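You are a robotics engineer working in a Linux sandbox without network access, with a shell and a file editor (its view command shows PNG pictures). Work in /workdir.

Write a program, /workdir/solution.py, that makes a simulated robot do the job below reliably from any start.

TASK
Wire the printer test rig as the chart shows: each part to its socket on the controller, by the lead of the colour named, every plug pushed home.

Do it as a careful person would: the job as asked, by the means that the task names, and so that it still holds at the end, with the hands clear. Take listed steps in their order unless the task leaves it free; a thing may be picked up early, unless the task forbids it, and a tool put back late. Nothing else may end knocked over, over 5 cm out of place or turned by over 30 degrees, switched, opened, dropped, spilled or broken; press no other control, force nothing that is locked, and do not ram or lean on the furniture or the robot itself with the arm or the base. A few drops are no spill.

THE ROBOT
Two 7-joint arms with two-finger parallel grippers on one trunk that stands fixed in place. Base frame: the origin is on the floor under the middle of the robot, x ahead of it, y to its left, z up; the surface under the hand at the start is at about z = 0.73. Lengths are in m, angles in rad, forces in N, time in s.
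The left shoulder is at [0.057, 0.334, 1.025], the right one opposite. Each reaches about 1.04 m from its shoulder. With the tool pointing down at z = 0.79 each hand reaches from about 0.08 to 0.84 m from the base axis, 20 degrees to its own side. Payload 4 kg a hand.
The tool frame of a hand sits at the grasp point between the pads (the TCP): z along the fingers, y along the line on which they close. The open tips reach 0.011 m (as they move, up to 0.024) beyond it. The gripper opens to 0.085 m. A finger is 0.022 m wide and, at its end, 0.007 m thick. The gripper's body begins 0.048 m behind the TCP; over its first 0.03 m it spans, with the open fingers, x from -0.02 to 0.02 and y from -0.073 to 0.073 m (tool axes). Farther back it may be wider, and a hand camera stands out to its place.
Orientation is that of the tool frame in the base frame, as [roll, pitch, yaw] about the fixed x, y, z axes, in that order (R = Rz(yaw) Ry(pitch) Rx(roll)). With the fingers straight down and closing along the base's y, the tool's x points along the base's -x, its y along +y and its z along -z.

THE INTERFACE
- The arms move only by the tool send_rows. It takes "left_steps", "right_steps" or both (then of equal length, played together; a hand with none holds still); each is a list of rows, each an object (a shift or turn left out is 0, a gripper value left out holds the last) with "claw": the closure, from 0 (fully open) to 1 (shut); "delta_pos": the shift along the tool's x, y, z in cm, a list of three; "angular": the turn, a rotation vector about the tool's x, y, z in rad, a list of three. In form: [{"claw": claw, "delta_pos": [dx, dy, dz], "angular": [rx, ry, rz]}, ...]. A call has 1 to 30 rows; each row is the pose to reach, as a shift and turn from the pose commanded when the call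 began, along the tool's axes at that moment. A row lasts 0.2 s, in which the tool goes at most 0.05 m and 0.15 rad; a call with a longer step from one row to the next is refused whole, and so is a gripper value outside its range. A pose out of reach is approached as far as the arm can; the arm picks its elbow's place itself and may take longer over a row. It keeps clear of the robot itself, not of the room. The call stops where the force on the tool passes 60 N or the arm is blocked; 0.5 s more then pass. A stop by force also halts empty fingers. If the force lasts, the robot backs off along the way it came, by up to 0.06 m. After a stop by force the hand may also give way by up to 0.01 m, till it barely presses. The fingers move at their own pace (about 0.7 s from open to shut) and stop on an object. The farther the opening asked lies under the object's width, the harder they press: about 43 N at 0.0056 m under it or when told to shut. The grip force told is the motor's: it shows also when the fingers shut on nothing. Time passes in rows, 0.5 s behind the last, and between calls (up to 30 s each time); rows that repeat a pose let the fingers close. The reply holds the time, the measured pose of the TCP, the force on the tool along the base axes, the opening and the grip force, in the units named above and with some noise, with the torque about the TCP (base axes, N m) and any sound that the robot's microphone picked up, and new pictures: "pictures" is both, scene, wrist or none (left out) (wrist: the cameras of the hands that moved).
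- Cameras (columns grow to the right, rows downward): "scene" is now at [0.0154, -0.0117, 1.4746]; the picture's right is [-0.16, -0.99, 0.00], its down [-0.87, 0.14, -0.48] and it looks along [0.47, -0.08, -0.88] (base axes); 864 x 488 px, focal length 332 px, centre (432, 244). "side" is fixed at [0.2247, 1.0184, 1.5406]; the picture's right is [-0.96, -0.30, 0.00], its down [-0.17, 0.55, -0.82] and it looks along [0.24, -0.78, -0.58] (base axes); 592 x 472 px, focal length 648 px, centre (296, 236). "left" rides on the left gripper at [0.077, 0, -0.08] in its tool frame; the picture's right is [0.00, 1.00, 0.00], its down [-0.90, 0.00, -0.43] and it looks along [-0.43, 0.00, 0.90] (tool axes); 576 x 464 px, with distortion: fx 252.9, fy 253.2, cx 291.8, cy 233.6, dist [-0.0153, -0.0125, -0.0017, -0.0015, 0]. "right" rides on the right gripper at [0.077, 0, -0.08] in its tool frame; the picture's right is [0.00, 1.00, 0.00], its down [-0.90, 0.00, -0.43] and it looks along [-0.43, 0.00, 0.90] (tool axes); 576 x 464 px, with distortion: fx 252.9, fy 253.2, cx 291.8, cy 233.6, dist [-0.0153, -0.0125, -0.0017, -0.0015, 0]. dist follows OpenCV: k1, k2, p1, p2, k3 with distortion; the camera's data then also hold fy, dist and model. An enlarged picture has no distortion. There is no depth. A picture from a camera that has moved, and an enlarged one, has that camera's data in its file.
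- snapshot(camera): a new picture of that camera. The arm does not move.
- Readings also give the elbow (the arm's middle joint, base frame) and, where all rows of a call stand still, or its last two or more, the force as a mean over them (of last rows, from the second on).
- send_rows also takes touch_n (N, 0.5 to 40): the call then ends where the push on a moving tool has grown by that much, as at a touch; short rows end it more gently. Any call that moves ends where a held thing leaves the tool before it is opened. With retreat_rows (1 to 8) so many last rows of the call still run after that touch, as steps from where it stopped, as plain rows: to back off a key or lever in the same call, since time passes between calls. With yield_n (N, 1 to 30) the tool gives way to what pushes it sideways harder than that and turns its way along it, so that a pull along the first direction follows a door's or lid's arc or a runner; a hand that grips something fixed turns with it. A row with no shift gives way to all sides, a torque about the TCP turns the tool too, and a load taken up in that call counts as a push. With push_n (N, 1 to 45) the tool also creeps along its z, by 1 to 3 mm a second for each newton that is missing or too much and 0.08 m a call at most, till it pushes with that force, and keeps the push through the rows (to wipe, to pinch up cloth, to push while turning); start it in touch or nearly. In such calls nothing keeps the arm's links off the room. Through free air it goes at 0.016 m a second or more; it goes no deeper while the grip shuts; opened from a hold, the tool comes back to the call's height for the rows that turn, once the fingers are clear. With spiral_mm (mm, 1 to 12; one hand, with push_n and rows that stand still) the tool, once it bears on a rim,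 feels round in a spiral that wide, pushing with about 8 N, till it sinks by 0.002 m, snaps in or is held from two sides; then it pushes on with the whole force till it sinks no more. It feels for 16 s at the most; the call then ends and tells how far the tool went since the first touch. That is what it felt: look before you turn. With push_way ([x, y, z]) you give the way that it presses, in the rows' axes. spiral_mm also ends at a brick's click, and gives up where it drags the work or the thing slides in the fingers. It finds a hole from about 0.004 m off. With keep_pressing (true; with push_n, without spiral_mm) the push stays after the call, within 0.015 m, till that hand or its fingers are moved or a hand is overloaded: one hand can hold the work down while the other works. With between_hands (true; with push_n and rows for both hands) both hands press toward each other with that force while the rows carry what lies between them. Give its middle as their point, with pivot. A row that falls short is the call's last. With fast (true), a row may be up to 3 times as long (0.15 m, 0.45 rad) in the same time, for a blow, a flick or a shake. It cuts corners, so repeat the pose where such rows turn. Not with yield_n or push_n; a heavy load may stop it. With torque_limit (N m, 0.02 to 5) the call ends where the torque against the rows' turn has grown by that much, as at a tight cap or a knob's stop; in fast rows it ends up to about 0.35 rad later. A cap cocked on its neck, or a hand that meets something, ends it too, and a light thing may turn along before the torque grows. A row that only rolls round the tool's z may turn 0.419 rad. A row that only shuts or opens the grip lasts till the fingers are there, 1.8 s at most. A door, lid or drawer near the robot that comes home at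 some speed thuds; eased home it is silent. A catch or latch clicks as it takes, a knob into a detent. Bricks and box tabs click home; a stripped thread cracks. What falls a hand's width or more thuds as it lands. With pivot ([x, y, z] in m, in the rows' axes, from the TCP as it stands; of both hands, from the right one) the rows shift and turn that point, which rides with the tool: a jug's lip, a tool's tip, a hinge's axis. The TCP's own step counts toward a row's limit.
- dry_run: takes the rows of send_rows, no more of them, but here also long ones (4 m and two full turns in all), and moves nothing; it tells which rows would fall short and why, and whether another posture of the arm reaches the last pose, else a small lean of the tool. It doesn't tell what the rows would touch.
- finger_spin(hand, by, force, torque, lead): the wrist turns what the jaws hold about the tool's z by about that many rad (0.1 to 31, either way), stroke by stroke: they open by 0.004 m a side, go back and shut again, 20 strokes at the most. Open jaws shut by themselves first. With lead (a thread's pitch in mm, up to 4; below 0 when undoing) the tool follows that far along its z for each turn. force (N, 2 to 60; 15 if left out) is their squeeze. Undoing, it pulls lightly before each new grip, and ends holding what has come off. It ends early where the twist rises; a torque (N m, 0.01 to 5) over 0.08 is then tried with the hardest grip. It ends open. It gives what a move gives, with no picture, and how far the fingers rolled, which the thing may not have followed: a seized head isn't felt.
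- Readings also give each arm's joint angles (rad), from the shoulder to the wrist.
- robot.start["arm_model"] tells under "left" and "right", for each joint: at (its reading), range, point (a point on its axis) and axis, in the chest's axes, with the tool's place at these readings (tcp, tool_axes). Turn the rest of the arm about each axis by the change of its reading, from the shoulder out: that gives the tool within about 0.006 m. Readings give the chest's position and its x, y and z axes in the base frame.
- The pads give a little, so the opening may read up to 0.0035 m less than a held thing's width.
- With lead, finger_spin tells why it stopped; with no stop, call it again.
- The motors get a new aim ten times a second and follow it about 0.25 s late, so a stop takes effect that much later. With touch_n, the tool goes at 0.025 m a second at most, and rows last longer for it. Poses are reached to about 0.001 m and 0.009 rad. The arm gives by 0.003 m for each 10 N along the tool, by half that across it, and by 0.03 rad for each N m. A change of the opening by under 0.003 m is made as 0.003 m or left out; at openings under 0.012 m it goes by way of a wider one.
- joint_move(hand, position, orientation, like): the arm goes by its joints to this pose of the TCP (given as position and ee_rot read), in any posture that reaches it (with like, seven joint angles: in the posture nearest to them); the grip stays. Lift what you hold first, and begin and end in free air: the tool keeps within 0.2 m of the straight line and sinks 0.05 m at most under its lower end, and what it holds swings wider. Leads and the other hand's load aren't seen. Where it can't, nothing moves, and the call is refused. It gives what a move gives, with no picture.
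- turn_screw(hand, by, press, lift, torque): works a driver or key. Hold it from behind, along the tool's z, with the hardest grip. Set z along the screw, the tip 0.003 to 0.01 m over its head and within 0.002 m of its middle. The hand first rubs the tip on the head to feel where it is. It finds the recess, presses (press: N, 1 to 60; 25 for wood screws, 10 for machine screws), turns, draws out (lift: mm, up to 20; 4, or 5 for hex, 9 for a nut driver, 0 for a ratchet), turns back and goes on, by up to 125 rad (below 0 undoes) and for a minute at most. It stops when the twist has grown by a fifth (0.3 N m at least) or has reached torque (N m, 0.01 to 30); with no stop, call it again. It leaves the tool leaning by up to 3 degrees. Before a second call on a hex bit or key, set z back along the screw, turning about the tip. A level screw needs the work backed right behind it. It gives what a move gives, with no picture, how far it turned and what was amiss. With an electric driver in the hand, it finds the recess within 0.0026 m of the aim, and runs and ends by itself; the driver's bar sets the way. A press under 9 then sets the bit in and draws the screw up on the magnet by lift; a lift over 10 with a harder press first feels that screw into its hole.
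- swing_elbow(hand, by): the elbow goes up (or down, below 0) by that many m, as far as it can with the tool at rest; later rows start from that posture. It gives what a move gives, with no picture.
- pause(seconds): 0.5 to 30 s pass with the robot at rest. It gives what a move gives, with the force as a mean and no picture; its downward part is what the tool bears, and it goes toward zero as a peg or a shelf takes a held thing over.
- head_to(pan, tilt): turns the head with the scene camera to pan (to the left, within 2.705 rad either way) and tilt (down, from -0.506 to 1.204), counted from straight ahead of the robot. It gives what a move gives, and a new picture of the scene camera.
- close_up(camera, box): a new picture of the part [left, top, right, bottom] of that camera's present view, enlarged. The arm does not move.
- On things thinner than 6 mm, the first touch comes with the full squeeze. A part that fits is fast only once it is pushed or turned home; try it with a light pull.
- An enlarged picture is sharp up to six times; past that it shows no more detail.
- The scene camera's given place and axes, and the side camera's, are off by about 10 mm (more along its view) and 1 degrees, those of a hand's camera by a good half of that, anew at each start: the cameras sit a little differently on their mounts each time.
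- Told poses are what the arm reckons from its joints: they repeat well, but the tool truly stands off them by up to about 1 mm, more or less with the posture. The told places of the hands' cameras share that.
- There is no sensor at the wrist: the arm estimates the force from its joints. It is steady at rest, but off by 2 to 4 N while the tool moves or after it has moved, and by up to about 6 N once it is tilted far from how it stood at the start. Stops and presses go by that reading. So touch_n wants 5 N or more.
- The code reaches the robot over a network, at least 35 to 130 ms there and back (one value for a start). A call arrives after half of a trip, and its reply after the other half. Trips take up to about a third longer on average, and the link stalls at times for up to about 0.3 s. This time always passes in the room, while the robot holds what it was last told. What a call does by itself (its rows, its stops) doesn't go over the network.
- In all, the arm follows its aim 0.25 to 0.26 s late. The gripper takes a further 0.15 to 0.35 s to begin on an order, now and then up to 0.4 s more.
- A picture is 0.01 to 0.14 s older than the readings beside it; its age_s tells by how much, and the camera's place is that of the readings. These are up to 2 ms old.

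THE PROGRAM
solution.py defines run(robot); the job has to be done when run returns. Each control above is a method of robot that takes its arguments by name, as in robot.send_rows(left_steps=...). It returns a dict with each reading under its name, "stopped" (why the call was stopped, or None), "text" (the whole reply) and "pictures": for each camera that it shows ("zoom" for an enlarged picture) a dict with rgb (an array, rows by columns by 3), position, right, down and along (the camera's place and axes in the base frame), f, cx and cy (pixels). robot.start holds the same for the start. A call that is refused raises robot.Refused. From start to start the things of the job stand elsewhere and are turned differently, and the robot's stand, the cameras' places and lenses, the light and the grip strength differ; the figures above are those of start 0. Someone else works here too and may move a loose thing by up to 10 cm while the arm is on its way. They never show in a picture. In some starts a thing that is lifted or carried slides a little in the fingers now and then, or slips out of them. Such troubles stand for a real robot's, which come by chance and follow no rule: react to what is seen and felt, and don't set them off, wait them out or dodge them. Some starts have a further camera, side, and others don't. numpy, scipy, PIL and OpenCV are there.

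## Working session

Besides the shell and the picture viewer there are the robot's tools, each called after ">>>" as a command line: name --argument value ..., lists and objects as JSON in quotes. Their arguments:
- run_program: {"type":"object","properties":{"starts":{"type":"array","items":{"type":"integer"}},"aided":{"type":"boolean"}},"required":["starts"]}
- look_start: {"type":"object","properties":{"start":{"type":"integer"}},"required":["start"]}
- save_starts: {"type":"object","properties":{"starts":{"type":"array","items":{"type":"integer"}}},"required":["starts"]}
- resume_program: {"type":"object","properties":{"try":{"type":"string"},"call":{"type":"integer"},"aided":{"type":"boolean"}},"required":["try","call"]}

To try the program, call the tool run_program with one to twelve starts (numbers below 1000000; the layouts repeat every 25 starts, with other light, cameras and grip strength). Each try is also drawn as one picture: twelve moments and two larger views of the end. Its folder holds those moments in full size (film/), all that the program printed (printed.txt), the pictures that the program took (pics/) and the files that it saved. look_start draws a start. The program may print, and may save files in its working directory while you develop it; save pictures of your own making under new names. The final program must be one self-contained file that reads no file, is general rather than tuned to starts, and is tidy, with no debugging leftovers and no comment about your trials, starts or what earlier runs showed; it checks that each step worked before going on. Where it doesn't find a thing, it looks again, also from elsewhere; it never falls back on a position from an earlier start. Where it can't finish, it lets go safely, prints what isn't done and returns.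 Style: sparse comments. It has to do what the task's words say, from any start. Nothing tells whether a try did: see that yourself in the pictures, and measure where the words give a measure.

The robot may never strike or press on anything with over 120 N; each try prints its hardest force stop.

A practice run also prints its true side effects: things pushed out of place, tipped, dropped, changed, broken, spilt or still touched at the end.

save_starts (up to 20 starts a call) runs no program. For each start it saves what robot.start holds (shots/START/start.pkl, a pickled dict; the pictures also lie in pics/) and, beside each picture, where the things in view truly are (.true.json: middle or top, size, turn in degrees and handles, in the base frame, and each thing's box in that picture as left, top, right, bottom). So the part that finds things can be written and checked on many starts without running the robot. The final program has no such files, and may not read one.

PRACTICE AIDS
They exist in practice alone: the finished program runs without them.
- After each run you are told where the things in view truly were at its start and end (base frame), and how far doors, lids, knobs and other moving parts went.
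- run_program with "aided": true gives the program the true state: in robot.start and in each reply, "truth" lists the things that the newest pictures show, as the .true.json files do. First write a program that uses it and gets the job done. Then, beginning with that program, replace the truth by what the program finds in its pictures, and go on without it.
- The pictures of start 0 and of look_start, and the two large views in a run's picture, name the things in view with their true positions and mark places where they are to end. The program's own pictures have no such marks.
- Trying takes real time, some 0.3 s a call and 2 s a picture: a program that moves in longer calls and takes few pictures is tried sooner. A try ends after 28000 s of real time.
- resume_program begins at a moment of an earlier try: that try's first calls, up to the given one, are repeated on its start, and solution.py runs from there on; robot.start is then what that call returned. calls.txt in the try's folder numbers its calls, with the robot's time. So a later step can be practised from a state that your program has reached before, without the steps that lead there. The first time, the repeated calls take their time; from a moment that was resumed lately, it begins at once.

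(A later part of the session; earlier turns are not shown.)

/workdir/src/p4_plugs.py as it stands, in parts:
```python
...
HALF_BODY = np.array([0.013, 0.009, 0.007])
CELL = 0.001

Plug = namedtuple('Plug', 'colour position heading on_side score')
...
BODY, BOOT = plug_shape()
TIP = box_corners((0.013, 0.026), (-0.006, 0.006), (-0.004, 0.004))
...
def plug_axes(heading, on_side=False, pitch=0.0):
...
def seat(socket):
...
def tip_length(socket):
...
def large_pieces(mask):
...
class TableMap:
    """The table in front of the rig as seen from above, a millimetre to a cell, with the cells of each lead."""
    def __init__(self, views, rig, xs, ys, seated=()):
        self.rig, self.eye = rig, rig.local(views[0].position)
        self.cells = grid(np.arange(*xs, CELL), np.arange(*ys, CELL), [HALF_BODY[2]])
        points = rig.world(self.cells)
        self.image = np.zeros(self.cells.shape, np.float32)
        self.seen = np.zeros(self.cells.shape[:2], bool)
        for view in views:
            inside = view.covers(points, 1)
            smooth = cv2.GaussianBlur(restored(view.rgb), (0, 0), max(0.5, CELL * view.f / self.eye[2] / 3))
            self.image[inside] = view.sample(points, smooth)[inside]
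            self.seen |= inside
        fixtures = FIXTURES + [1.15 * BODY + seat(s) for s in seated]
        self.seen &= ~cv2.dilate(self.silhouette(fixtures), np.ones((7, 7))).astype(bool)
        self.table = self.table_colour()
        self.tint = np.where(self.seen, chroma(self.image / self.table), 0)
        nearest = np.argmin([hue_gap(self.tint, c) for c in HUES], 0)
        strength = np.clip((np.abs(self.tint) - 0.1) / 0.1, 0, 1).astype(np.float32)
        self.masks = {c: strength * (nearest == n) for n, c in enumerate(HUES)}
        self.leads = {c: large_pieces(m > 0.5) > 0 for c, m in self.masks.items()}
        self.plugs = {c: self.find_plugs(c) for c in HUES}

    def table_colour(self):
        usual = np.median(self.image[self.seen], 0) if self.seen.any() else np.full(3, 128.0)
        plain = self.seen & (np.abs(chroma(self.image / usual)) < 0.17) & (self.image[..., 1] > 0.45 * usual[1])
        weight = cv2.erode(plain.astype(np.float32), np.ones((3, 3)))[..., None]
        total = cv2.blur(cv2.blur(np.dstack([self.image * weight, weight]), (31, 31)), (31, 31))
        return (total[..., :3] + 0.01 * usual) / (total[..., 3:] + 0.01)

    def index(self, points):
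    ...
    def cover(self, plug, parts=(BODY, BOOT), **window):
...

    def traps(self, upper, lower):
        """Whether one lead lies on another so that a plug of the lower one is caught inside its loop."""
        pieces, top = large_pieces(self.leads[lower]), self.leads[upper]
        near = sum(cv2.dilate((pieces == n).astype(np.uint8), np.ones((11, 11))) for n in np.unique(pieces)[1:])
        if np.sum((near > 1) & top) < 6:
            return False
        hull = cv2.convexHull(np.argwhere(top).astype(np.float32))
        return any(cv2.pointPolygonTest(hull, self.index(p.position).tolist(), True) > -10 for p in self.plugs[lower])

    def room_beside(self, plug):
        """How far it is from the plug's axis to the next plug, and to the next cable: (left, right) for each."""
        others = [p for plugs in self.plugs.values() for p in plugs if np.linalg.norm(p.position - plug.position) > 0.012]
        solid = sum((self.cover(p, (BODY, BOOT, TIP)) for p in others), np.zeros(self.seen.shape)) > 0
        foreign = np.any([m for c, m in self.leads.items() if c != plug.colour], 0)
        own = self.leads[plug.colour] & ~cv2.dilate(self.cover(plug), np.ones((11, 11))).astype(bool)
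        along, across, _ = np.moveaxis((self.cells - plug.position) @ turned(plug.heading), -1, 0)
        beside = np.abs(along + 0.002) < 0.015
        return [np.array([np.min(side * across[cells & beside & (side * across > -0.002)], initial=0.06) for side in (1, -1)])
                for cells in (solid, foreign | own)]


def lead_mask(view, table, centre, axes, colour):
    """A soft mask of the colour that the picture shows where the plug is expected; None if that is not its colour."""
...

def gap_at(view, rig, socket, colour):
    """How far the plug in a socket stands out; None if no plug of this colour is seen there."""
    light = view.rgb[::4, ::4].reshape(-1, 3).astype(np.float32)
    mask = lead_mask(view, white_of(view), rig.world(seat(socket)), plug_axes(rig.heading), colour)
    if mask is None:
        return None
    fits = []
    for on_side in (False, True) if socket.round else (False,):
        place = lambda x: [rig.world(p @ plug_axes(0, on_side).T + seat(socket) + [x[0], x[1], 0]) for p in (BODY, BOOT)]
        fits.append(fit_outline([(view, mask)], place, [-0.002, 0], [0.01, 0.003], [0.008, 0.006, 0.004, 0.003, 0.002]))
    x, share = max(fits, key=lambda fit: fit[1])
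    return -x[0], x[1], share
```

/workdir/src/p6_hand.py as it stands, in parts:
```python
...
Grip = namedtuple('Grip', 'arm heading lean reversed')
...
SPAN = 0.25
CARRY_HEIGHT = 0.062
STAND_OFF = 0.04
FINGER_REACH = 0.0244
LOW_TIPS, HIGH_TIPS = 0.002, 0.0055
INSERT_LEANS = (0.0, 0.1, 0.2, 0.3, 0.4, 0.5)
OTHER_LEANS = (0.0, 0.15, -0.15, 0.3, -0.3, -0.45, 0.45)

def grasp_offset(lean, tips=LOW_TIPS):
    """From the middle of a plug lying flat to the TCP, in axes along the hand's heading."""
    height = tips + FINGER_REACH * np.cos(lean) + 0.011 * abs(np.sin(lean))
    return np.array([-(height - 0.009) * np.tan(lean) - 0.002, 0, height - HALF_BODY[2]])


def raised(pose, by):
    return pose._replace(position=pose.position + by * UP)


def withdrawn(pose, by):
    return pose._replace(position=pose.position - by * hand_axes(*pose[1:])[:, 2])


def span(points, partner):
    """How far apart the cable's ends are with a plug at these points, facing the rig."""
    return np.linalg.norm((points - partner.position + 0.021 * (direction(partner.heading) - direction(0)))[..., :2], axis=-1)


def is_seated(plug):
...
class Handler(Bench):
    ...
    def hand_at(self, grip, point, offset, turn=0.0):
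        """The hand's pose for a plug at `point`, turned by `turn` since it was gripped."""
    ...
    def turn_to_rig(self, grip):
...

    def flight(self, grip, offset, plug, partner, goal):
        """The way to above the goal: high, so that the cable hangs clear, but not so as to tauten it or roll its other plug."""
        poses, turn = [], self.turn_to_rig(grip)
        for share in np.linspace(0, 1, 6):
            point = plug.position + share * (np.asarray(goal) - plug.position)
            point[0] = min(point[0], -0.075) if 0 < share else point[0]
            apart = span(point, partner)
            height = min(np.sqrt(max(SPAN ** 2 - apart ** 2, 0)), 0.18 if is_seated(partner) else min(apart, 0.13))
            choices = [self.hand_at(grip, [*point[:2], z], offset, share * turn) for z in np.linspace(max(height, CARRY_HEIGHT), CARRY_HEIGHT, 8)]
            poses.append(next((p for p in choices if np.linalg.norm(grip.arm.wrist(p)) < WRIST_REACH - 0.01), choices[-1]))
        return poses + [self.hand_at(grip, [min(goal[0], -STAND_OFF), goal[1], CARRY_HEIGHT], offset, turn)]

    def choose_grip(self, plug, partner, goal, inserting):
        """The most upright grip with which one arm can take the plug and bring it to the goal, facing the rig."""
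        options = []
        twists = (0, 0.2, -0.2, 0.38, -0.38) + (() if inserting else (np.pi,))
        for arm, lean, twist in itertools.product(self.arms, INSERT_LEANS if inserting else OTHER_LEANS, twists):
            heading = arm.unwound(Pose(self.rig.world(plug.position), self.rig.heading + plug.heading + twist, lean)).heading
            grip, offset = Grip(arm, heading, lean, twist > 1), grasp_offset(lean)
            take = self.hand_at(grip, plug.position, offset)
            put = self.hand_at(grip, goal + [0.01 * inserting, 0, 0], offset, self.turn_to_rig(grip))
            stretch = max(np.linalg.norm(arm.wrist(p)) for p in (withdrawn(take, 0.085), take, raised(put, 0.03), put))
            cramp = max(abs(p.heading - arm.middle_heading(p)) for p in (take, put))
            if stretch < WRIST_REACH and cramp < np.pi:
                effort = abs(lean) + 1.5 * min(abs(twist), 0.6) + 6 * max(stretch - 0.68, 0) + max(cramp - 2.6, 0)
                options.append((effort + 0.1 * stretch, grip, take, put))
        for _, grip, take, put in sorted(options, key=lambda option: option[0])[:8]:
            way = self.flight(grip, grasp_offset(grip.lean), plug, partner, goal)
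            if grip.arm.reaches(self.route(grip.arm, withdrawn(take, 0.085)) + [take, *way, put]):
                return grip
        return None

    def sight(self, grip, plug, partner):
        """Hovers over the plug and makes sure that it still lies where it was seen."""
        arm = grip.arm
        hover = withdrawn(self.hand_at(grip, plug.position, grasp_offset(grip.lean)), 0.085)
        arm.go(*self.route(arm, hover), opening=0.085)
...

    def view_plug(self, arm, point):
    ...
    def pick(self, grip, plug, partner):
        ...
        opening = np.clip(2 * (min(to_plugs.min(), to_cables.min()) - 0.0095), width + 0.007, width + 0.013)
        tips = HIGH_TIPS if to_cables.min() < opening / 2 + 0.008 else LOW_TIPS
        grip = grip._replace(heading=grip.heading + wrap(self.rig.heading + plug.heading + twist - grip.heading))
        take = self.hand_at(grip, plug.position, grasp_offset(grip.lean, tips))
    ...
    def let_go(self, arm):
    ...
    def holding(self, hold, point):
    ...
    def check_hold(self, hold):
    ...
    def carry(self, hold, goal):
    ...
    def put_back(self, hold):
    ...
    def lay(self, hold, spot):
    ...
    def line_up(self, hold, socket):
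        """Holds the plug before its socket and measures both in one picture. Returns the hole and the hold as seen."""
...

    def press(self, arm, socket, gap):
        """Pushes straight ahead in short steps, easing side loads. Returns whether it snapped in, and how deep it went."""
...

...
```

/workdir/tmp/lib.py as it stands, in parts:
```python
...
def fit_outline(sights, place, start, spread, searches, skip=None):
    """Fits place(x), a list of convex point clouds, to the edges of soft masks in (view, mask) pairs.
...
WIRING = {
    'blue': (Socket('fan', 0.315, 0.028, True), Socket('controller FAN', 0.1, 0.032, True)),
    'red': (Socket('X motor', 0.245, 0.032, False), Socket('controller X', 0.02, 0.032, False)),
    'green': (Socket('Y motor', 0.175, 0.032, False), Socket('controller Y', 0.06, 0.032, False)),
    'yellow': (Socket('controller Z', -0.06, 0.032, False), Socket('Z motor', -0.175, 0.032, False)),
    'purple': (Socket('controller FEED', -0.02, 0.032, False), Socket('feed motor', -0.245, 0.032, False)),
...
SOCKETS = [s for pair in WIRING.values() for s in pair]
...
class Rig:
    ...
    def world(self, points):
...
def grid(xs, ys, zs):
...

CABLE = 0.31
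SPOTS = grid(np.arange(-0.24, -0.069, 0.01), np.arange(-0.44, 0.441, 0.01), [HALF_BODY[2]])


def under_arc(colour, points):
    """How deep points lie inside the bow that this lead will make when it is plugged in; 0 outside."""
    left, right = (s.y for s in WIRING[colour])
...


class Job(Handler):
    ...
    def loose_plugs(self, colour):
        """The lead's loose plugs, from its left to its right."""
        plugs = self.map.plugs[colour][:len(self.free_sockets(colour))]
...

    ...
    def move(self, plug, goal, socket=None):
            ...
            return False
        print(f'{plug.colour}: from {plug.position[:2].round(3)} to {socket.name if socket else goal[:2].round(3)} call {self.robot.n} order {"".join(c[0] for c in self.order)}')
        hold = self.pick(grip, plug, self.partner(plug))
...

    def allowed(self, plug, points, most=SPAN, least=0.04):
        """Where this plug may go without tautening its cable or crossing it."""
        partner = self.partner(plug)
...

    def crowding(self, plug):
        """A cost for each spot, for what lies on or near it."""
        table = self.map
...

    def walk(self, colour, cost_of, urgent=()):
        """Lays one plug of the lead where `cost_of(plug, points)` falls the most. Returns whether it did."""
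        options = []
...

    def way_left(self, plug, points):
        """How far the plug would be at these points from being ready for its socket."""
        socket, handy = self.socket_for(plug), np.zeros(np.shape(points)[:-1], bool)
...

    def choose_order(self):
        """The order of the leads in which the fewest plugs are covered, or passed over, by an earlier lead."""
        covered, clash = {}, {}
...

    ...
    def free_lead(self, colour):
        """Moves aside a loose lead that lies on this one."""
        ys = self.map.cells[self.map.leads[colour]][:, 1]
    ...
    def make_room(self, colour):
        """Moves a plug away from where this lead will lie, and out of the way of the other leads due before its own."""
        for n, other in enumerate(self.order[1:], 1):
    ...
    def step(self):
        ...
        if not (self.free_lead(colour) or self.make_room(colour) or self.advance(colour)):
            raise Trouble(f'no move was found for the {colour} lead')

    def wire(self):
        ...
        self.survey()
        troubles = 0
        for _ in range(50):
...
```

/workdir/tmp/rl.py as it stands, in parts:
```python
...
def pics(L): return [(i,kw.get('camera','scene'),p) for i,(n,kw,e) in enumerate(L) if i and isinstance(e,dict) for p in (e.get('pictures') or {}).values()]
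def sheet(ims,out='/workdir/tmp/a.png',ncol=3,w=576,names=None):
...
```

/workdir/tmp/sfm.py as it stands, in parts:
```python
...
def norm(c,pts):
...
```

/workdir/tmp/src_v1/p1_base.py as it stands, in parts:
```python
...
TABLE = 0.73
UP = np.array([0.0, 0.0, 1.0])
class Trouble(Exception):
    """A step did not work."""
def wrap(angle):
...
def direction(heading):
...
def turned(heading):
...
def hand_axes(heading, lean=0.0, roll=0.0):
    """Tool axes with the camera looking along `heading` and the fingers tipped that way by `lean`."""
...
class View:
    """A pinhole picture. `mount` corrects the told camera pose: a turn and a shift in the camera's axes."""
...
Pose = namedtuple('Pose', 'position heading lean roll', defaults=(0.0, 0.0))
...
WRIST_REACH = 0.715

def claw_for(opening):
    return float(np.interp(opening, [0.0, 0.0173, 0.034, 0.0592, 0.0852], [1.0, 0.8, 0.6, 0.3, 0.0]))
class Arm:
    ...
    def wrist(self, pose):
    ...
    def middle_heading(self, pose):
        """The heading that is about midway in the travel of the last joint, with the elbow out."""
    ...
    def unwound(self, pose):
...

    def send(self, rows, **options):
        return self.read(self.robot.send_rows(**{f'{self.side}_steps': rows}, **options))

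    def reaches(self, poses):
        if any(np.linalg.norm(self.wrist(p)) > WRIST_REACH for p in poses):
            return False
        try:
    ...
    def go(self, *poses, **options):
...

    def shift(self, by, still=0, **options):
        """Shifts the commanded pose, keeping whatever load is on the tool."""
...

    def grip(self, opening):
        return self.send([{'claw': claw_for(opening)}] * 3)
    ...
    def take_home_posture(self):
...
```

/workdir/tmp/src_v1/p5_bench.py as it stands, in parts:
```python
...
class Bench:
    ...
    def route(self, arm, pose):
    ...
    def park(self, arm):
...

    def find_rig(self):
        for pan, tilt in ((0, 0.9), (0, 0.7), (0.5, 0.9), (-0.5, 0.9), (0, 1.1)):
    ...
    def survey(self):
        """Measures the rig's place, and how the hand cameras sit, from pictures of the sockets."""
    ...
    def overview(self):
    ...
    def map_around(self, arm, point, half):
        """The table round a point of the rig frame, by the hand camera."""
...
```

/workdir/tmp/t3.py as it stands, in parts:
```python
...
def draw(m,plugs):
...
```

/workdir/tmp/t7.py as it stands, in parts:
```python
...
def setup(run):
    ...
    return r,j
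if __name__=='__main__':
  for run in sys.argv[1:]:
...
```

View /workdir/tmp/a.png

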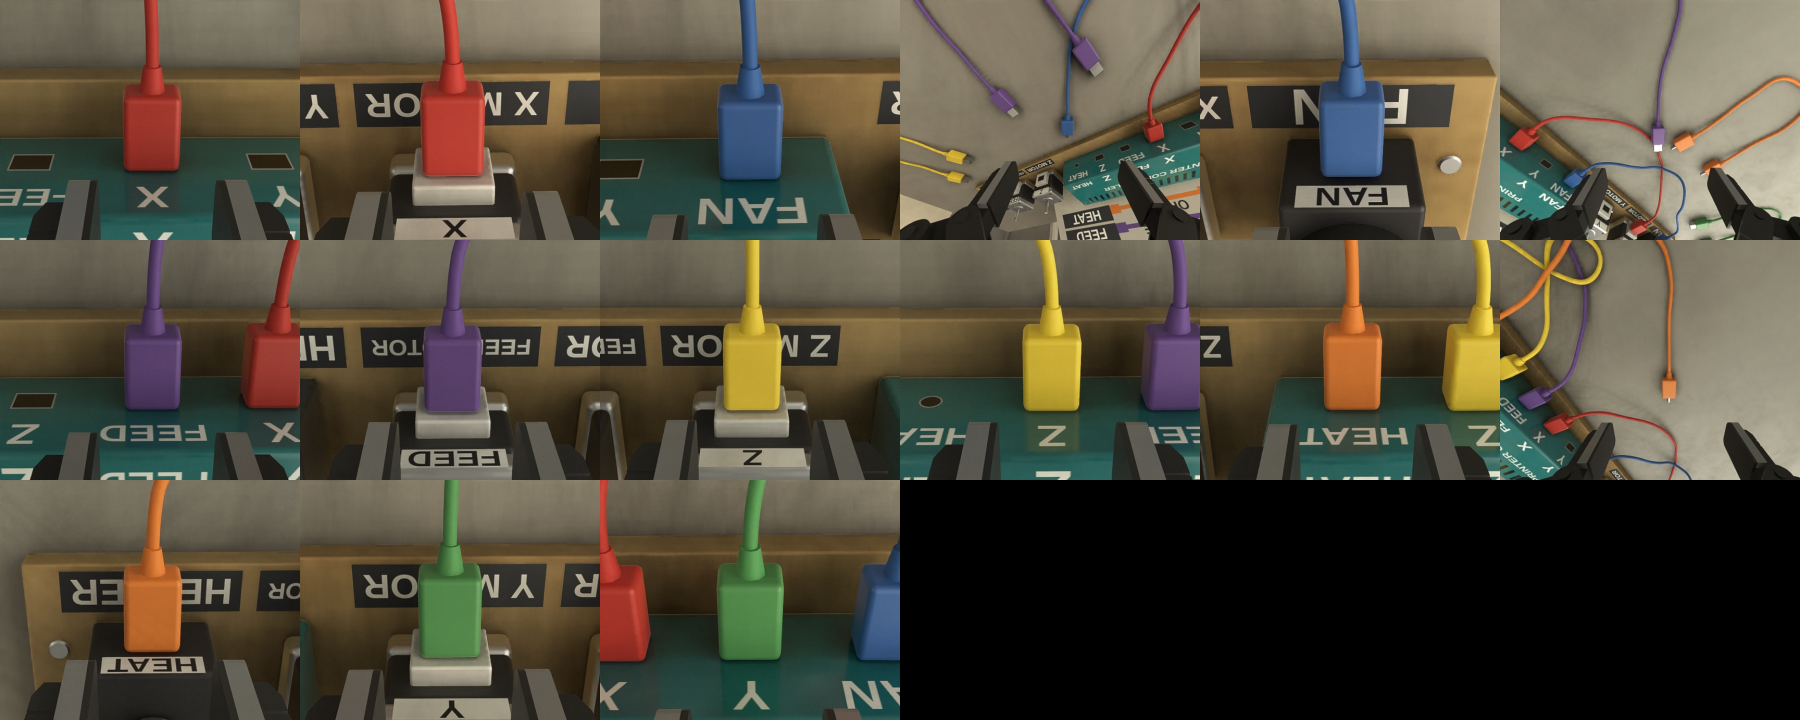

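```bash
cd /workdir; python3 - <<'EOF'
p='src/p4_plugs.py'; s=open(p).read()
s=s[:s.index('\n\ndef gap_at')]+'''

def gap_at(view, rig, table, socket, colour):
    """How far the plug in a socket stands out; None if no plug of this colour is seen in it."""
    middle = seat(socket) - [0.003, 0, 0]
    mask = lead_mask(view, table, rig.world(middle), plug_axes(rig.heading), colour)
    if mask is None:
        return None
    fits = []
    for on_side in (False, True) if socket.round else (False,):
        place = lambda x: [rig.world(p @ plug_axes(0, on_side).T + middle + [*x, 0]) for p in (BODY, BOOT)]
        fits.append(fit_outline([(view, mask)], place, [0, 0], [0.01, 0.003], [0.009, 0.007, 0.005, 0.004, 0.003, 0.002]))
    (back, aside), share = max(fits, key=lambda fit: fit[1])
    print(f'  gap {socket.name} {3 - back * 1000:.1f} {aside * 1000:.1f} {share:.2f}')
    return 0.003 - back if share > 0.5 and abs(aside) < 0.003 and back > -0.009 else None
'''
a=s.index('    def traps(self'); b=s.index('    def room_beside')
s=s[:a]+'''    def inside(self, colour, points):
        """How deep a point lies inside the loop of a lead; below zero outside."""
        cells = np.argwhere(self.leads[colour]).astype(np.float32)
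        return cv2.pointPolygonTest(cv2.convexHull(cells), self.index(points).tolist(), True) * CELL if len(cells) else -1.0

    def lies_on(self, upper, lower):
        pieces = large_pieces(self.leads[lower])
        near = sum(cv2.dilate((pieces == n).astype(np.uint8), np.ones((11, 11))) for n in np.unique(pieces)[1:])
        return np.sum((near > 1) & self.leads[upper]) >= 6

    def traps(self, upper, lower):
        """Whether one lead lies on another so that a plug of either is caught inside the other's loop."""
        caught = any(self.inside(a, p.position) > -0.01 for a, b in ((upper, lower), (lower, upper)) for p in self.plugs[b])
        return caught and self.lies_on(upper, lower)

    def foreign(self, colour):
        return np.any([m for c, m in self.leads.items() if c != colour], 0)

    def propped(self, plug):
        """Whether the plug may be resting on the rig's board or on another lead."""
        rim = cv2.dilate(self.cover(plug, (BODY, BOOT, TIP)), np.ones((7, 7))) > 0
        return np.sum(rim & self.foreign(plug.colour)) > 12 or max((TIP @ turned(plug.heading).T + plug.position)[:, 0]) > -0.025

    def trace(self, plug, step=0.008):
        """Points along the cable, from this plug on for as long as it can be followed."""
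        own = cv2.GaussianBlur(self.leads[plug.colour].astype(np.float32), (0, 0), 1.5)
        likely = own + 0.3 * (self.foreign(plug.colour) | ~self.seen)
        heading, lost = plug.heading + np.pi, 0
        rays = plug.position - 0.021 * direction(plug.heading) - self.eye
        points = [self.eye + rays * (HALF_BODY[2] - self.eye[2]) / rays[2]]
        read = lambda image, at: ndimage.map_coordinates(image, self.index(at).reshape(-1, 2).T, order=1).mean()
        while len(points) < CABLE / step and lost < 4:
            ahead = lambda bend: points[-1] + np.linspace(0.5, 2, 6)[:, None] * step * direction(heading + bend)
            heading += max(np.linspace(-0.7, 0.7, 15), key=lambda bend: read(likely, ahead(bend)) - 0.2 * bend ** 2)
            points.append(points[-1] + step * direction(heading))
            lost = 0 if read(own, points[-1]) > 0.3 else lost + 1
        return np.array(points[:len(points) - lost])

'''+s[b:]
s=s.replace("        foreign = np.any([m for c, m in self.leads.items() if c != plug.colour], 0)\n","")
s=s.replace("for cells in (solid, foreign | own)]","for cells in (solid, self.foreign(plug.colour) | own)]")
s=s.replace("CELL = 0.001\n","CABLE = 0.31\nCELL = 0.001\n")
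open(p,'w').write(s)

p='src/p1_base.py'; s=open(p).read()
s=s.replace('''    def send(self, rows, **options):
        return self.read(self.robot.send_rows(**{f'{self.side}_steps': rows}, **options))
''','''    def send(self, rows, **options):
        try:
            return self.read(self.robot.send_rows(**{f'{self.side}_steps': rows}, **options))
        except self.robot.Refused as refusal:
            raise Trouble(f'a move of the {self.side} arm was refused: {refusal}') from None
''')
a=s.index('    def shift(self'); b=s.index('    def grip(self')
s=s[:a]+'''    def nudge(self, shift, turn, pivot):
        """Shifts and turns the commanded pose a little, keeping whatever load is on the tool, and rests there."""
        row = {'delta_pos': (100 * self.axes.T @ shift).tolist(), 'angular': (self.axes.T @ turn).tolist()}
        return self.send([row] * 3, pivot=pivot.tolist())

'''+s[b:]
open(p,'w').write(s)

p='src/p5_bench.py'; s=open(p).read()
s=s.replace('''    def find_rig(self):''','''    def hover(self, point, heading, height, leans):
        """Brings the nearer hand over a point of the rig frame, looking along a heading. Returns its arm."""
        for lean, arm in itertools.product(leans, sorted(self.arms, key=lambda a: np.linalg.norm(a.shoulder - self.rig.world(point)))):
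            pose = arm.unwound(Pose(self.rig.world(point), self.rig.heading + heading, lean))
            above = withdrawn(pose, height)
            if np.linalg.norm(arm.wrist(pose)) < WRIST_REACH and arm.reaches(self.route(arm, above)):
                for other in self.arms:
                    if other is not arm:
                        self.park(other)
                level = np.r_[arm.position[:2], max(arm.position[2], TABLE + 0.12)]
                arm.go(arm.pose._replace(position=level), *self.route(arm, above), opening=0.05)
                return arm
        raise Trouble('no arm reaches a place on the table')

    def find_rig(self):''')
open(p,'w').write(s)

p='src/p1_base.py'; s=open(p).read()
s=s.replace('''def claw_for(opening):''','''def raised(pose, by):
    return pose._replace(position=pose.position + by * UP)


def withdrawn(pose, by):
    return pose._replace(position=pose.position - by * hand_axes(*pose[1:])[:, 2])


def claw_for(opening):''')
open(p,'w').write(s)

p='src/p6_hand.py'; s=open(p).read()
a=s.index('def raised('); b=s.index('def span(')
s=s[:a]+s[b:]
s=s.replace("INSERT_LEANS = (0.0, 0.1, 0.2, 0.3, 0.4, 0.5)\n","")
s=s.replace("OTHER_LEANS = (0.0, 0.15, -0.15, 0.3, -0.3, -0.45, 0.45)","LEANS = (0.0, 0.1, -0.1, 0.2, -0.2, 0.3, -0.3, 0.4, -0.45, 0.5)\nROCKING = (0.05, 0.1, 0.15, 0.1, 0.05, 0.0, -0.05, -0.1, -0.05, 0.0)")
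s=s.replace('''    return np.array([-(height - 0.009) * np.tan(lean) - 0.002, 0, height - HALF_BODY[2]])
''','''    back = 0.002 + (height - 0.009) * np.tan(lean) + 0.03 * np.clip(-lean, 0, 0.2)
    return np.array([-back, 0, height - HALF_BODY[2]])


def leans_at(socket):
    """The leans with which the hand clears the parts above this socket."""
    least = 0.1 if socket.name == 'heater' else 0.0 if abs(socket.y) > 0.2 else -0.2
    return [lean for lean in LEANS if lean >= least]
''')
a=s.index('    def flight('); b=s.index('    def sight(')
s=s[:a]+'''    def flight(self, grip, offset, plug, partner, goal):
        """The way to above the goal: high, so that the cable hangs clear, but not so as to tauten it or roll its other plug."""
        poses, turn = [], self.turn_to_rig(grip)
        for share in np.linspace(0, 1, 6):
            point = plug.position + share * (np.asarray(goal) - plug.position)
            point[0] = min(point[0], -0.075) if share else point[0]
            apart = span(point, partner)
            height = min(np.sqrt(max(SPAN ** 2 - apart ** 2, 0)), 0.18 if is_seated(partner) else min(apart, 0.13))
            points = [[*point[:2], z] for z in np.linspace(max(height, CARRY_HEIGHT), CARRY_HEIGHT, 8)]
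            points += [[x, point[1], CARRY_HEIGHT] for x in np.arange(point[0], -STAND_OFF, 0.01) if share]
            choices = [self.hand_at(grip, p, offset, share * turn) for p in points]
            poses.append(next((p for p in choices if np.linalg.norm(grip.arm.wrist(p)) < WRIST_REACH - 0.01), choices[-1]))
        return poses + [self.hand_at(grip, [min(goal[0], -STAND_OFF), goal[1], CARRY_HEIGHT], offset, turn)]

    def choose_grip(self, plug, partner, goal, socket):
        """The most upright grip with which one arm can take the plug and bring it to the goal, facing the rig."""
        options = []
        twists = (0, 0.2, -0.2, 0.38, -0.38) + (() if socket else (np.pi,))
        for arm, lean, twist in itertools.product(self.arms, leans_at(socket) if socket else LEANS, twists):
            heading = arm.unwound(Pose(self.rig.world(plug.position), self.rig.heading + plug.heading + twist, lean)).heading
            grip, offset = Grip(arm, heading, lean, twist > 1), grasp_offset(lean)
            take = self.hand_at(grip, plug.position, offset)
            put = self.hand_at(grip, goal + [0.01 if socket else 0, 0, 0], offset, self.turn_to_rig(grip))
            stretch = max(np.linalg.norm(arm.wrist(p)) for p in (withdrawn(take, 0.085), take, raised(put, 0.03), put))
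            cramp = max(abs(p.heading - arm.middle_heading(p)) for p in (take, put))
            if stretch < WRIST_REACH and cramp < np.pi:
                effort = max(lean, -1.5 * lean) + 1.5 * min(abs(twist), 0.6) + 8 * max(stretch - 0.68, 0) + max(cramp - 2.6, 0)
                options.append((effort + 0.1 * stretch, grip, take, put))
        for _, grip, take, put in sorted(options, key=lambda option: option[0])[:8]:
            way = self.flight(grip, grasp_offset(grip.lean), plug, partner, goal)
            if grip.arm.reaches(self.route(grip.arm, withdrawn(take, 0.085)) + [take, *way, put]):
                return grip
        return None

'''+s[b:]
a=s.index('    def press(')
s=s[:a]+'''    def press(self, arm, tip, gap, length):
        """Pushes the held plug's tip, `gap` before its hole, in by short steps; eases side loads and rocks it if it sticks.

        Returns whether it snapped home, and how deep it went.
        """
        rest, axes, pivot = arm.force, arm.axes, arm.axes.T @ (tip - arm.position)
        nudge = lambda shift, pitch: arm.nudge(self.rig.axes @ shift, self.rig.axes[:, 1] * pitch, pivot)
        eased, aim, tilt, rocks, rounds, history, snapped = np.zeros(3), 0.0, 0.0, [], 0, [], False
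        while True:
            moved = (arm.position + arm.axes @ pivot - tip) @ self.rig.axes
            force = (arm.force - rest) @ self.rig.axes
            depth, load = moved[0] - gap, -force[0]
            history.append((depth, load, aim))
            gone, grown, _ = np.subtract(history[-1], history[-3:][0])
            stuck = load > 40 or (load > 24 and grown < 1.5 and gone < 0.0015) or (load > 16 and depth < length - 0.0065)
            if gone > 0.002:
                rocks = []
            if snapped or (load > 13 and depth < 0.002) or (stuck and not rocks and rounds == 2) or len(history) > 60:
                break
            if stuck and not rocks:
                rocks, rounds = [aim - np.copysign(1, moved[2]) * r for r in ROCKING], rounds + 1
            step = 0.0 if stuck else 0.002
            aim = rocks.pop(0) if rocks else aim
            pitch = Rotation.from_matrix(arm.axes @ axes.T).as_rotvec() @ self.rig.axes[:, 1]
            turn = np.clip(tilt + aim - pitch, aim - 0.07, aim + 0.03) - tilt
            ease = np.clip(eased + 0.0001 * (force - np.clip(force, -2, 2)) * [0, 1, 1], -0.003, 0.003) - eased
            snapped = 'snap' in nudge(ease + [step, 0, 0], turn)['text']
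            eased, tilt = eased + ease, tilt + turn
        print('  press', snapped, ' '.join(f'{d * 1000:.1f}/{f:.0f}' + (f'/{a:.2f}' if a else '') for d, f, a in history[2:]), force.round(0), (moved * 1000).round(1), (eased * 1000).round(1), round(tilt, 3))
        for _ in range(4):
            if load > 3:
                nudge([-min(0.0004 * load, 0.012), 0, 0] - 0.5 * eased, aim - tilt)
                eased, tilt, load = 0.5 * eased, aim, (rest - arm.force) @ self.rig.axes[:, 0]
        return snapped, depth

    def insert(self, hold, socket):
        arm, gap, length = hold.grip.arm, 0.002, tip_length(socket)
        self.carry(hold, seat(socket))
        hole, hold = self.line_up(hold, socket)
        for dy, dz in ((0, 0), (0, 3), (0, -3), (2.5, 0), (-2.5, 0), (0, 6), (0, -6)):
            tip = hole + [-gap, dy / 1000, dz / 1000]
            pose = self.holding(hold, tip - [HALF_BODY[0] + length, 0, 0])
            arm.move(pose, step=0.01)
            arm.move(pose)
            self.check_hold(hold)
            snapped, depth = self.press(arm, self.rig.world(tip) + arm.position - pose.position, gap, length)
            if snapped or depth > length - 0.006:
                self.seated.add(socket)
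                self.let_go(arm)
                self.secure(arm, socket, hold.plug.colour, hold.table)
                return
            arm.move(arm.pose._replace(position=arm.position - direction(self.rig.heading) * (max(depth, 0) + 0.004)), step=0.005)
            if depth > 0.002:
                break
        arm.move(self.holding(hold, [-STAND_OFF, socket.y, CARRY_HEIGHT]), step=0.02)
        self.put_back(hold)
        raise Trouble(f'the {hold.plug.colour} plug did not go into the {socket.name} socket')

    def secure(self, arm, socket, colour, table):
        """Checks from above that the plug is home; if it stands out, takes it again and pushes."""
        for lean in (0.3, 0.5, 0.1, None):
            gap = gap_at(self.view_plug(arm, seat(socket)), self.rig, table, socket, colour)
            if gap is None:
                self.seated.discard(socket)
                raise Trouble(f'the {colour} plug is not in the {socket.name} socket')
            if gap < 0.002:
                return
            if lean is None:
                break
            middle = seat(socket) - [gap, 0, 0]
            takes = [self.hand_at(Grip(arm, arm.heading, v, False), middle, grasp_offset(v), wrap(self.rig.heading - arm.heading))
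                     for v in sorted(leans_at(socket), key=lambda v: abs(v - lean))]
            take = next((pose for pose in takes if arm.reaches([raised(pose, 0.04), pose])), None)
            if take is not None:
                arm.go(raised(take, 0.04), opening=0.028)
                if not arm.move(take, touch_n=8):
                    arm.grip(0.0)
                    tip = middle + [HALF_BODY[0] + tip_length(socket), 0, 0]
                    self.press(arm, self.rig.world(tip), -tip[0], tip_length(socket))
                self.let_go(arm)
        raise Trouble(f'the {colour} plug in the {socket.name} socket is not home')

    def roll_flat(self, hold, spot, way):
        """Stands a plug that is held on its side on one edge, past its balance, and lets it fall flat. False if out of reach."""
        arm, middle = hold.grip.arm, np.array([*spot[:2], 0.0125])
        upright = self.holding(hold, middle)
        tilt = Rotation.from_rotvec(0.8 * way * direction(upright.heading))
        tilted = upright._replace(position=self.rig.world(middle) + tilt.apply(upright.position - self.rig.world(middle)), roll=0.8 * way)
        if not arm.reaches(self.flight(hold.grip, hold.offset, hold.plug, hold.partner, spot) + [raised(tilted, 0.04), tilted, withdrawn(tilted, 0.04)]):
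            return False
        self.carry(hold, spot)
        arm.go(raised(tilted, 0.04), raised(tilted, 0.015), step=0.02)
        arm.move(tilted, touch_n=5)
        arm.grip(0.02)
        arm.move(withdrawn(arm.pose, 0.04), raised(withdrawn(arm.pose, 0.04), 0.04), step=0.01)
        return True

    def tug(self, point, heading, distance):
        """Pinches the cable that runs through a point along a heading and drags it that way over the table."""
        flip = np.pi * (direction(self.rig.heading + heading)[0] < 0)
        arm = self.hover([*point[:2], FINGER_REACH], heading + flip, 0.05, (0.0, 0.2, -0.2, 0.35, -0.35))
        low = raised(withdrawn(arm.pose, -0.05), 0.001 + 0.011 * abs(np.sin(arm.pose.lean)) - FINGER_REACH * (1 - np.cos(arm.pose.lean)))
        arm.go(raised(low, 0.035), opening=0.022)
        arm.grip(0.022)
        arm.move(low, touch_n=5)
        arm.grip(0.0)
        held = 0.001 < arm.opening < 0.012
        print('  tug', point.round(3), round(heading, 2), distance, arm.opening, (arm.position - low.position).round(4))
        if held:
            lifted = raised(arm.pose, 0.004)
            arm.move(lifted, lifted._replace(position=lifted.position + distance * direction(self.rig.heading + heading)), touch_n=7)
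        self.let_go(arm)
        if not held:
            raise Trouble('a cable was not gripped')
'''
s=s.replace("        tips = HIGH_TIPS if to_cables.min() < opening / 2 + 0.008 else LOW_TIPS\n","        tips = 0.009 if plug.on_side else HIGH_TIPS if to_cables.min() < opening / 2 + 0.008 else LOW_TIPS\n")
open(p,'w').write(s)
EOF
cat > src/p7_plan.py <<'EOF'


# ---------------------------------------------------------------- the job

SPOTS = grid(np.arange(-0.24, -0.069, 0.01), np.arange(-0.44, 0.441, 0.01), [HALF_BODY[2]])


def under_arc(colour, points):
    """How deep points lie inside the bow that this lead will make when it is plugged in; 0 outside."""
    left, right = (s.y for s in WIRING[colour])
    half, sag = (left - right) / 2, 0.48 * np.sqrt(CABLE ** 2 - (left - right) ** 2)
    across = np.abs(points[..., 1] - (left + right) / 2) / (half + 0.035)
    back = np.maximum(-points[..., 0] - 0.034, 0) / (sag + 0.035)
    return np.maximum(1 - (across ** 3 + back ** 3) ** (1 / 3), 0)


def cheapest(cost, count=8):
    """The cheapest spots that lie well apart, as (cost, spot)."""
    cost, out = cost.copy(), []
    while len(out) < count and np.isfinite(cost.min()):
        out.append((cost.min(), SPOTS.reshape(-1, 3)[cost.argmin()]))
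        cost[np.linalg.norm(SPOTS - out[-1][1], axis=-1) < 0.025] = np.inf
    return out


class Job(Handler):
    def __init__(self, robot):
        super().__init__(robot)
        self.map, self.loose, self.order, self.current = None, {}, (), None
        self.taken, self.failed = None, []

    def free_sockets(self, colour):
        return [s for s in WIRING[colour] if s not in self.seated]

    def loose_plugs(self, colour):
        """The lead's loose plugs, from its left to its right."""
        plugs = self.map.plugs[colour][:len(self.free_sockets(colour))]
        left = np.cross(UP, sum(direction(p.heading) for p in plugs) + direction(0))
        return sorted(plugs, key=lambda p: -p.position @ left)

    def ends(self, colour):
        return self.loose[colour] + [Plug(colour, seat(s), 0.0, False, 1.0) for s in WIRING[colour] if s in self.seated]

    def partner(self, plug):
        return next((p for p in self.ends(plug.colour) if p is not plug), plug)

    def socket_for(self, plug):
        return self.free_sockets(plug.colour)[0 if plug is self.loose[plug.colour][0] else -1]

    def failures(self, plug):
        return sum(p.colour == plug.colour and np.linalg.norm(p.position - plug.position) < 0.025 for p in self.failed)

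    def pinned_by(self, plug):
        """The plugged-in leads under whose cable this plug is caught."""
        return [c for c in WIRING if c != plug.colour and not self.free_sockets(c)
                and self.map.inside(c, plug.position) > -0.012 and self.map.lies_on(c, plug.colour)]

    def draw_out(self, colour, line, pinned=()):
        """Drags the plug at the start of this line of cable points into the open. Returns False if there is no place to pinch."""
        table = self.map
        room = ndimage.distance_transform_edt(~(table.foreign(colour) | ~table.seen)) * CELL
        for n in range(3, len(line) - 2):
            point, along = line[n], line[n + 2] - line[n - 2]
            free = room[tuple(table.index(point).astype(int))] > 0.022 and all(table.inside(c, point) < -0.015 for c in pinned)
            if free and point[0] < -0.06:
                self.tug(point, np.arctan2(along[1], along[0]), min(0.008 * n + 0.04, 0.13) if pinned else 0.055)
                return True
        return False

    def move(self, plug, goal, socket=None):
        """Puts the plug into the socket, or lays it at the goal, unless it has to be freed first. Returns False if no arm can."""
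        grip = self.choose_grip(plug, self.partner(plug), goal, socket)
        if grip is None:
            return False
        print(f'{plug.colour}: from {plug.position[:2].round(3)} to {socket.name if socket else goal[:2].round(3)} call {self.robot.n} order {"".join(c[0] for c in self.order)}')
        self.taken, pinned, tries = plug, self.pinned_by(plug), self.failures(plug)
        hemmed = pinned or self.map.room_beside(plug)[0].min() < 0.021
        if (tries % 2 == 0 if hemmed else tries % 3 == 2) and self.draw_out(plug.colour, self.map.trace(plug), pinned):
            self.failed.append(plug)
            return True
        hold = self.pick(grip, plug, self.partner(plug))
        if hold.plug.on_side and not WIRING[plug.colour][0].round:
            self.turn_flat(hold, plug)
        elif socket:
            self.insert(hold, socket)
        else:
            self.lay(hold, goal)
        return True

    def turn_flat(self, hold, plug):
        cost = self.crowding(plug, 60) + np.linalg.norm(SPOTS - plug.position, axis=-1) + np.maximum(SPOTS[..., 0] + 0.11, 0) * 3
        cost[~self.allowed(plug, SPOTS)] = np.inf
        ways = (1, -1) if len(self.failed) % 2 else (-1, 1)
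        self.failed.append(plug)
        if not any(self.roll_flat(hold, spot, way) for (_, spot), way in itertools.product(cheapest(cost), ways)):
            self.let_go(hold.grip.arm)
            raise Trouble(f'the {plug.colour} plug lies on its side')

    def allowed(self, plug, points, most=SPAN, least=0.04):
        """Where this plug may go without tautening its cable or crossing it."""
        partner = self.partner(plug)
        if is_seated(partner):
            side, least = np.sign(plug.position[1] - partner.position[1]), -0.03
        else:
            side = 1 if plug is self.loose[plug.colour][0] else -1
        return (span(points, partner) < most) & (side * (points[..., 1] - partner.position[1]) > least)

    def crowding(self, plug, wide=34):
        """A cost for each spot, for what lies on or near it."""
        table = self.map
        cables = table.foreign(plug.colour) | ~table.seen
        plugs = sum((table.cover(p, (BODY, TIP, BOOT)) for ps in table.plugs.values() for p in ps if p is not plug), 0 * table.seen) > 0
        at, cost = tuple(np.moveaxis(np.round(table.index(SPOTS)).astype(int), -1, 0)), 0
        for cells, back, ahead, side, price in ((cables, 28, 28, 26, 1), (cables, 60, 36, wide, 0.03), (plugs, 45, 36, wide, 1), (plugs, 90, 45, wide + 14, 0.04)):
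            hit = cv2.dilate(cells.astype(np.uint8), np.ones((back + ahead + 1, 2 * side + 1)), anchor=(side, back))
            cost = cost + price * hit[at]
        return cost

    def walk(self, colour, cost_of, urgent=()):
        """Lays one plug of the lead where `cost_of(plug, points)` falls the most. Returns whether it did."""
        options = []
        for plug in self.loose[colour]:
            now = cost_of(plug, plug.position) + 0.2 * any(plug is p for p in urgent)
            away = np.linalg.norm(SPOTS - plug.position, axis=-1)
            cost = cost_of(plug, SPOTS) + self.crowding(plug) + 0.1 * away
            cost[~self.allowed(plug, SPOTS) | (away < 0.02)] = np.inf
            options += [(then - now, plug, spot) for then, spot in cheapest(cost)]
        options.sort(key=lambda option: option[0])
        return any(self.move(plug, spot) for change, plug, spot in options if change < -0.01)

    def way_left(self, plug, points):
        """How far the plug would be at these points from being ready for its socket."""
        socket, handy = self.socket_for(plug), np.zeros(np.shape(points)[:-1], bool)
        for arm, lean in itertools.product(self.arms, leans_at(socket)):
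            reach = lambda p: np.linalg.norm(arm.wrist(Pose(self.rig.world(p) + 0.1 * UP, self.rig.heading, lean)), axis=-1)
            handy |= np.maximum(reach(points), reach(seat(socket) * [1, 1, 0])) < WRIST_REACH - 0.015
        return np.abs(points[..., 1] - socket.y) + 0.25 * np.abs(points[..., 0] + 0.09) + 0.06 * ~handy

    def choose_order(self):
        """The order of the leads in which the fewest plugs are covered, or passed over, by an earlier lead."""
        covered, clash = {}, {}
        for first, then in itertools.permutations(self.loose, 2):
            covered[first, then] = np.array([under_arc(first, p.position) > 0.05 for p in self.loose[then]], bool)
            ys = [p.position[1] for p in self.loose[first]] + [s.y for s in WIRING[first]]
            passed = sum(min(ys) < p.position[1] < max(ys) for p in self.loose[then])
            tangled = self.map.traps(then, first) or (covered[first, then].any() and self.map.traps(first, then))
            clash[first, then] = passed * (0.5 if np.ptp(ys) > 2 * SPAN else 0.1) + 2 * tangled

        def cost(order):
            parked = sum(np.any([covered[c, then] for c in order[:n]], 0).sum() for n, then in enumerate(order))
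            begun = sum(n * (c == self.current or len(self.free_sockets(c)) == 1) for n, c in enumerate(order))
            return parked + sum(clash[pair] for pair in itertools.combinations(order, 2)) + 100 * begun

        return min(itertools.permutations(self.loose), key=cost)

    def free_lead(self, colour):
        """Moves aside a loose lead that lies on this one."""
        ys = self.map.cells[self.map.leads[colour]][:, 1]
        for upper in self.loose:
            if upper != colour and self.map.traps(upper, colour):
                side = np.sign(self.map.cells[self.map.leads[upper]][:, 1].mean() - ys.mean())
                if self.walk(upper, lambda _, points: 3 * np.maximum(np.max(side * ys) + 0.04 - side * points[..., 1], 0)):
                    return True
        return False

    def make_room(self, colour):
        """Moves a plug away from where this lead will lie, and out of the way of the other leads due before its own."""
        for n, other in enumerate(self.order[1:], 1):
            if any(under_arc(colour, p.position) > 0.05 for p in self.loose[other]) and not self.map.traps(colour, other):
                def cost(plug, points):
                    inside = np.max([under_arc(c, points) for c in self.order[:n]], 0)
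                    return 0.2 * (under_arc(colour, points) > 0) + 0.1 * (inside > 0) + 0.6 * inside + 0.2 * np.abs(points[..., 1] - plug.position[1])

                if self.free_lead(other) or self.walk(other, cost):
                    return True
        return False

    def advance(self, colour):
        self.current = colour
        ready = [(plug, socket) for plug, socket in itertools.product(self.loose[colour], self.free_sockets(colour))
                 if is_seated(self.partner(plug)) or self.allowed(plug, seat(socket), SPAN + 0.03, 0.0)]
        ready.sort(key=lambda pair: abs(pair[0].position[1] - pair[1].y) + 0.1 * (pair[1] != self.socket_for(pair[0])))
        insert = lambda pairs: any(self.move(plug, seat(socket), socket) for plug, socket in pairs)
        return (insert(pair for pair in ready if not self.map.propped(pair[0]))
                or self.walk(colour, self.way_left, [plug for plug, _ in ready]) or insert(ready))

    def search(self, colour):
        """Looks for a missing plug with the hand cameras, and failing that draws it out by its cable."""
        lines = [self.map.trace(plug) for plug in self.ends(colour)]
        places = [line[-1] for line in lines] + [np.array([-0.08, y, HALF_BODY[2]]) for y in (0.3, 0.1, -0.1, -0.3)]
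        for n, place in enumerate(places):
            arm = self.hover([min(place[0], -0.06), place[1], 0.03], 0.0, 0.12, LEANS)
            for plug in self.map_around(arm, place, 0.13)[1].plugs[colour]:
                if all(np.linalg.norm(plug.position - p.position) > 0.025 for p in self.map.plugs[colour]):
                    self.map.plugs[colour].append(plug)
            self.park(arm)
            if len(self.map.plugs[colour]) >= len(self.free_sockets(colour)):
                return True
            if n < len(lines) and self.draw_out(colour, lines[n][::-1]):
                return False
        raise Trouble(f'a {colour} plug was not found')

    def inspect(self, colours):
        """Looks at each plug that these leads have in a socket, and pushes it home if it is not."""
        plugged = [(s, c) for c in colours for s in WIRING[c] if s in self.seated]
        for socket, colour in sorted(plugged, key=lambda pair: pair[0].y):
            arm = self.hover(seat(socket) + [-0.01, 0, 0.02], 0.0, 0.055, leans_at(socket))
            self.secure(arm, socket, colour, self.map_around(arm, np.array([-0.06, socket.y, 0]), 0.06)[1].usual)

    def step(self):
        self.map, self.taken = self.overview(), None
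        for colour in WIRING:
            if sum(p.score > 0.6 for p in self.map.plugs[colour]) > len(self.free_sockets(colour)):
                self.inspect([colour])
        self.loose = {colour: self.loose_plugs(colour) for colour in WIRING if self.free_sockets(colour)}
        print('ends', {c: [(*p.position[:2].round(3).tolist(), round(float(p.heading), 1)) for p in e] for c, e in self.loose.items()})
        self.order = self.choose_order()
        colour = self.order[0]
        if len(self.loose[colour]) < len(self.free_sockets(colour)):
            if not self.search(colour):
                return
            self.loose[colour] = self.loose_plugs(colour)
        if not (self.free_lead(colour) or self.make_room(colour) or self.advance(colour)):
            raise Trouble(f'no move was found for the {colour} lead')

    def wire(self):
        for arm in self.arms:
            arm.take_home_posture()
        self.find_rig()
        self.survey()
        troubles = 0
        for _ in range(32):
            try:
                if len(self.seated) == len(SOCKETS):
                    self.inspect(WIRING)
                    break
                self.step()
            except Trouble as trouble:
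                troubles += 1
                self.failed += [self.taken] if self.taken else []
                print('TROUBLE', trouble, 'call', self.robot.n)
                if troubles > 4:
                    break
        self.overview()
        print('seated', len(self.seated), 'troubles', troubles, 'moves', _)


def run(robot):
    Job(robot).wire()
EOF
python3 - <<'EOF'
p='/workdir/src/p4_plugs.py'; s=open(p).read()
s=s.replace("        self.table = self.table_colour()\n","        self.usual = np.median(self.image[self.seen], 0) if self.seen.any() else np.full(3, 128.0)\n        self.table = self.table_colour(self.usual)\n")
s=s.replace("    def table_colour(self):\n        usual = np.median(self.image[self.seen], 0) if self.seen.any() else np.full(3, 128.0)\n","    def table_colour(self, usual):\n")
open(p,'w').write(s)
EOF
tmp/build.sh; cat > tmp/t8.py <<'EOF'
import sys; sys.path.insert(0,'/workdir/tmp')
from t7 import *; from t3 import draw
def maps(run,idx,seated):
    r,j=setup(run); P={i:p for i,c,p in pics(r.L)}
    j.seated={s for s in SOCKETS if s.name in seated}
    j.map=TableMap([View(P[idx]),View(P[idx+1])],j.rig_as_seen,(-0.38,0),(-0.58,0.58),j.seated)
    j.loose={c:j.loose_plugs(c) for c in WIRING if j.free_sockets(c)}
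    return j
if __name__=='__main__':
  ims=[]
  names=lambda *cs:[s.name for c in cs for s in WIRING[c]]
  for run,idx,seated in (('12_0',433,names('red','green','purple','yellow')),('14_5',208,names('red','blue')),('14_5',143,names('red')),('13_0',211,names('blue')+['Z motor']),('14_9',140,['X motor'])):
    j=maps(run,idx,seated); m=j.map
    im,lab=draw(m,[p for c in j.loose for p in j.loose[c]]); im=np.ascontiguousarray(im[::-1,::-1])
    for c in j.loose:
        for p in j.ends(c):
            for q in m.trace(p): cv2.circle(im,tuple(m.index(q)[::-1].astype(int).tolist()),1,(255,255,255),-1)
    print(run,[(a,b) for a in WIRING for b in WIRING if a!=b and m.traps(a,b)],[(p.colour,j.pinned_by(p),bool(m.propped(p))) for c in j.loose for p in j.loose[c] if j.pinned_by(p) or m.propped(p)],j.choose_order())
    ims.append(im[::-1,::-1])
  sheet(ims,ncol=2,w=960)
EOF
python3 tmp/t8.py
```

```text
12_0 [('blue', 'orange'), ('green', 'orange')] [('blue', [], True), ('orange', ['green'], True), ('orange', [], True)] ('orange', 'blue')
14_5 [] [('purple', [], True)] ('purple', 'yellow', 'orange', 'green')
14_5 [('purple', 'blue')] [] ('blue', 'purple', 'yellow', 'orange', 'green')
13_0 [('yellow', 'purple')] [('purple', [], True), ('orange', [], True), ('orange', [], True)] ('yellow', 'red', 'green', 'purple', 'orange')
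14_9 [('red', 'orange')] [('orange', [], True)] ('red', 'green', 'blue', 'purple', 'yellow', 'orange')
```

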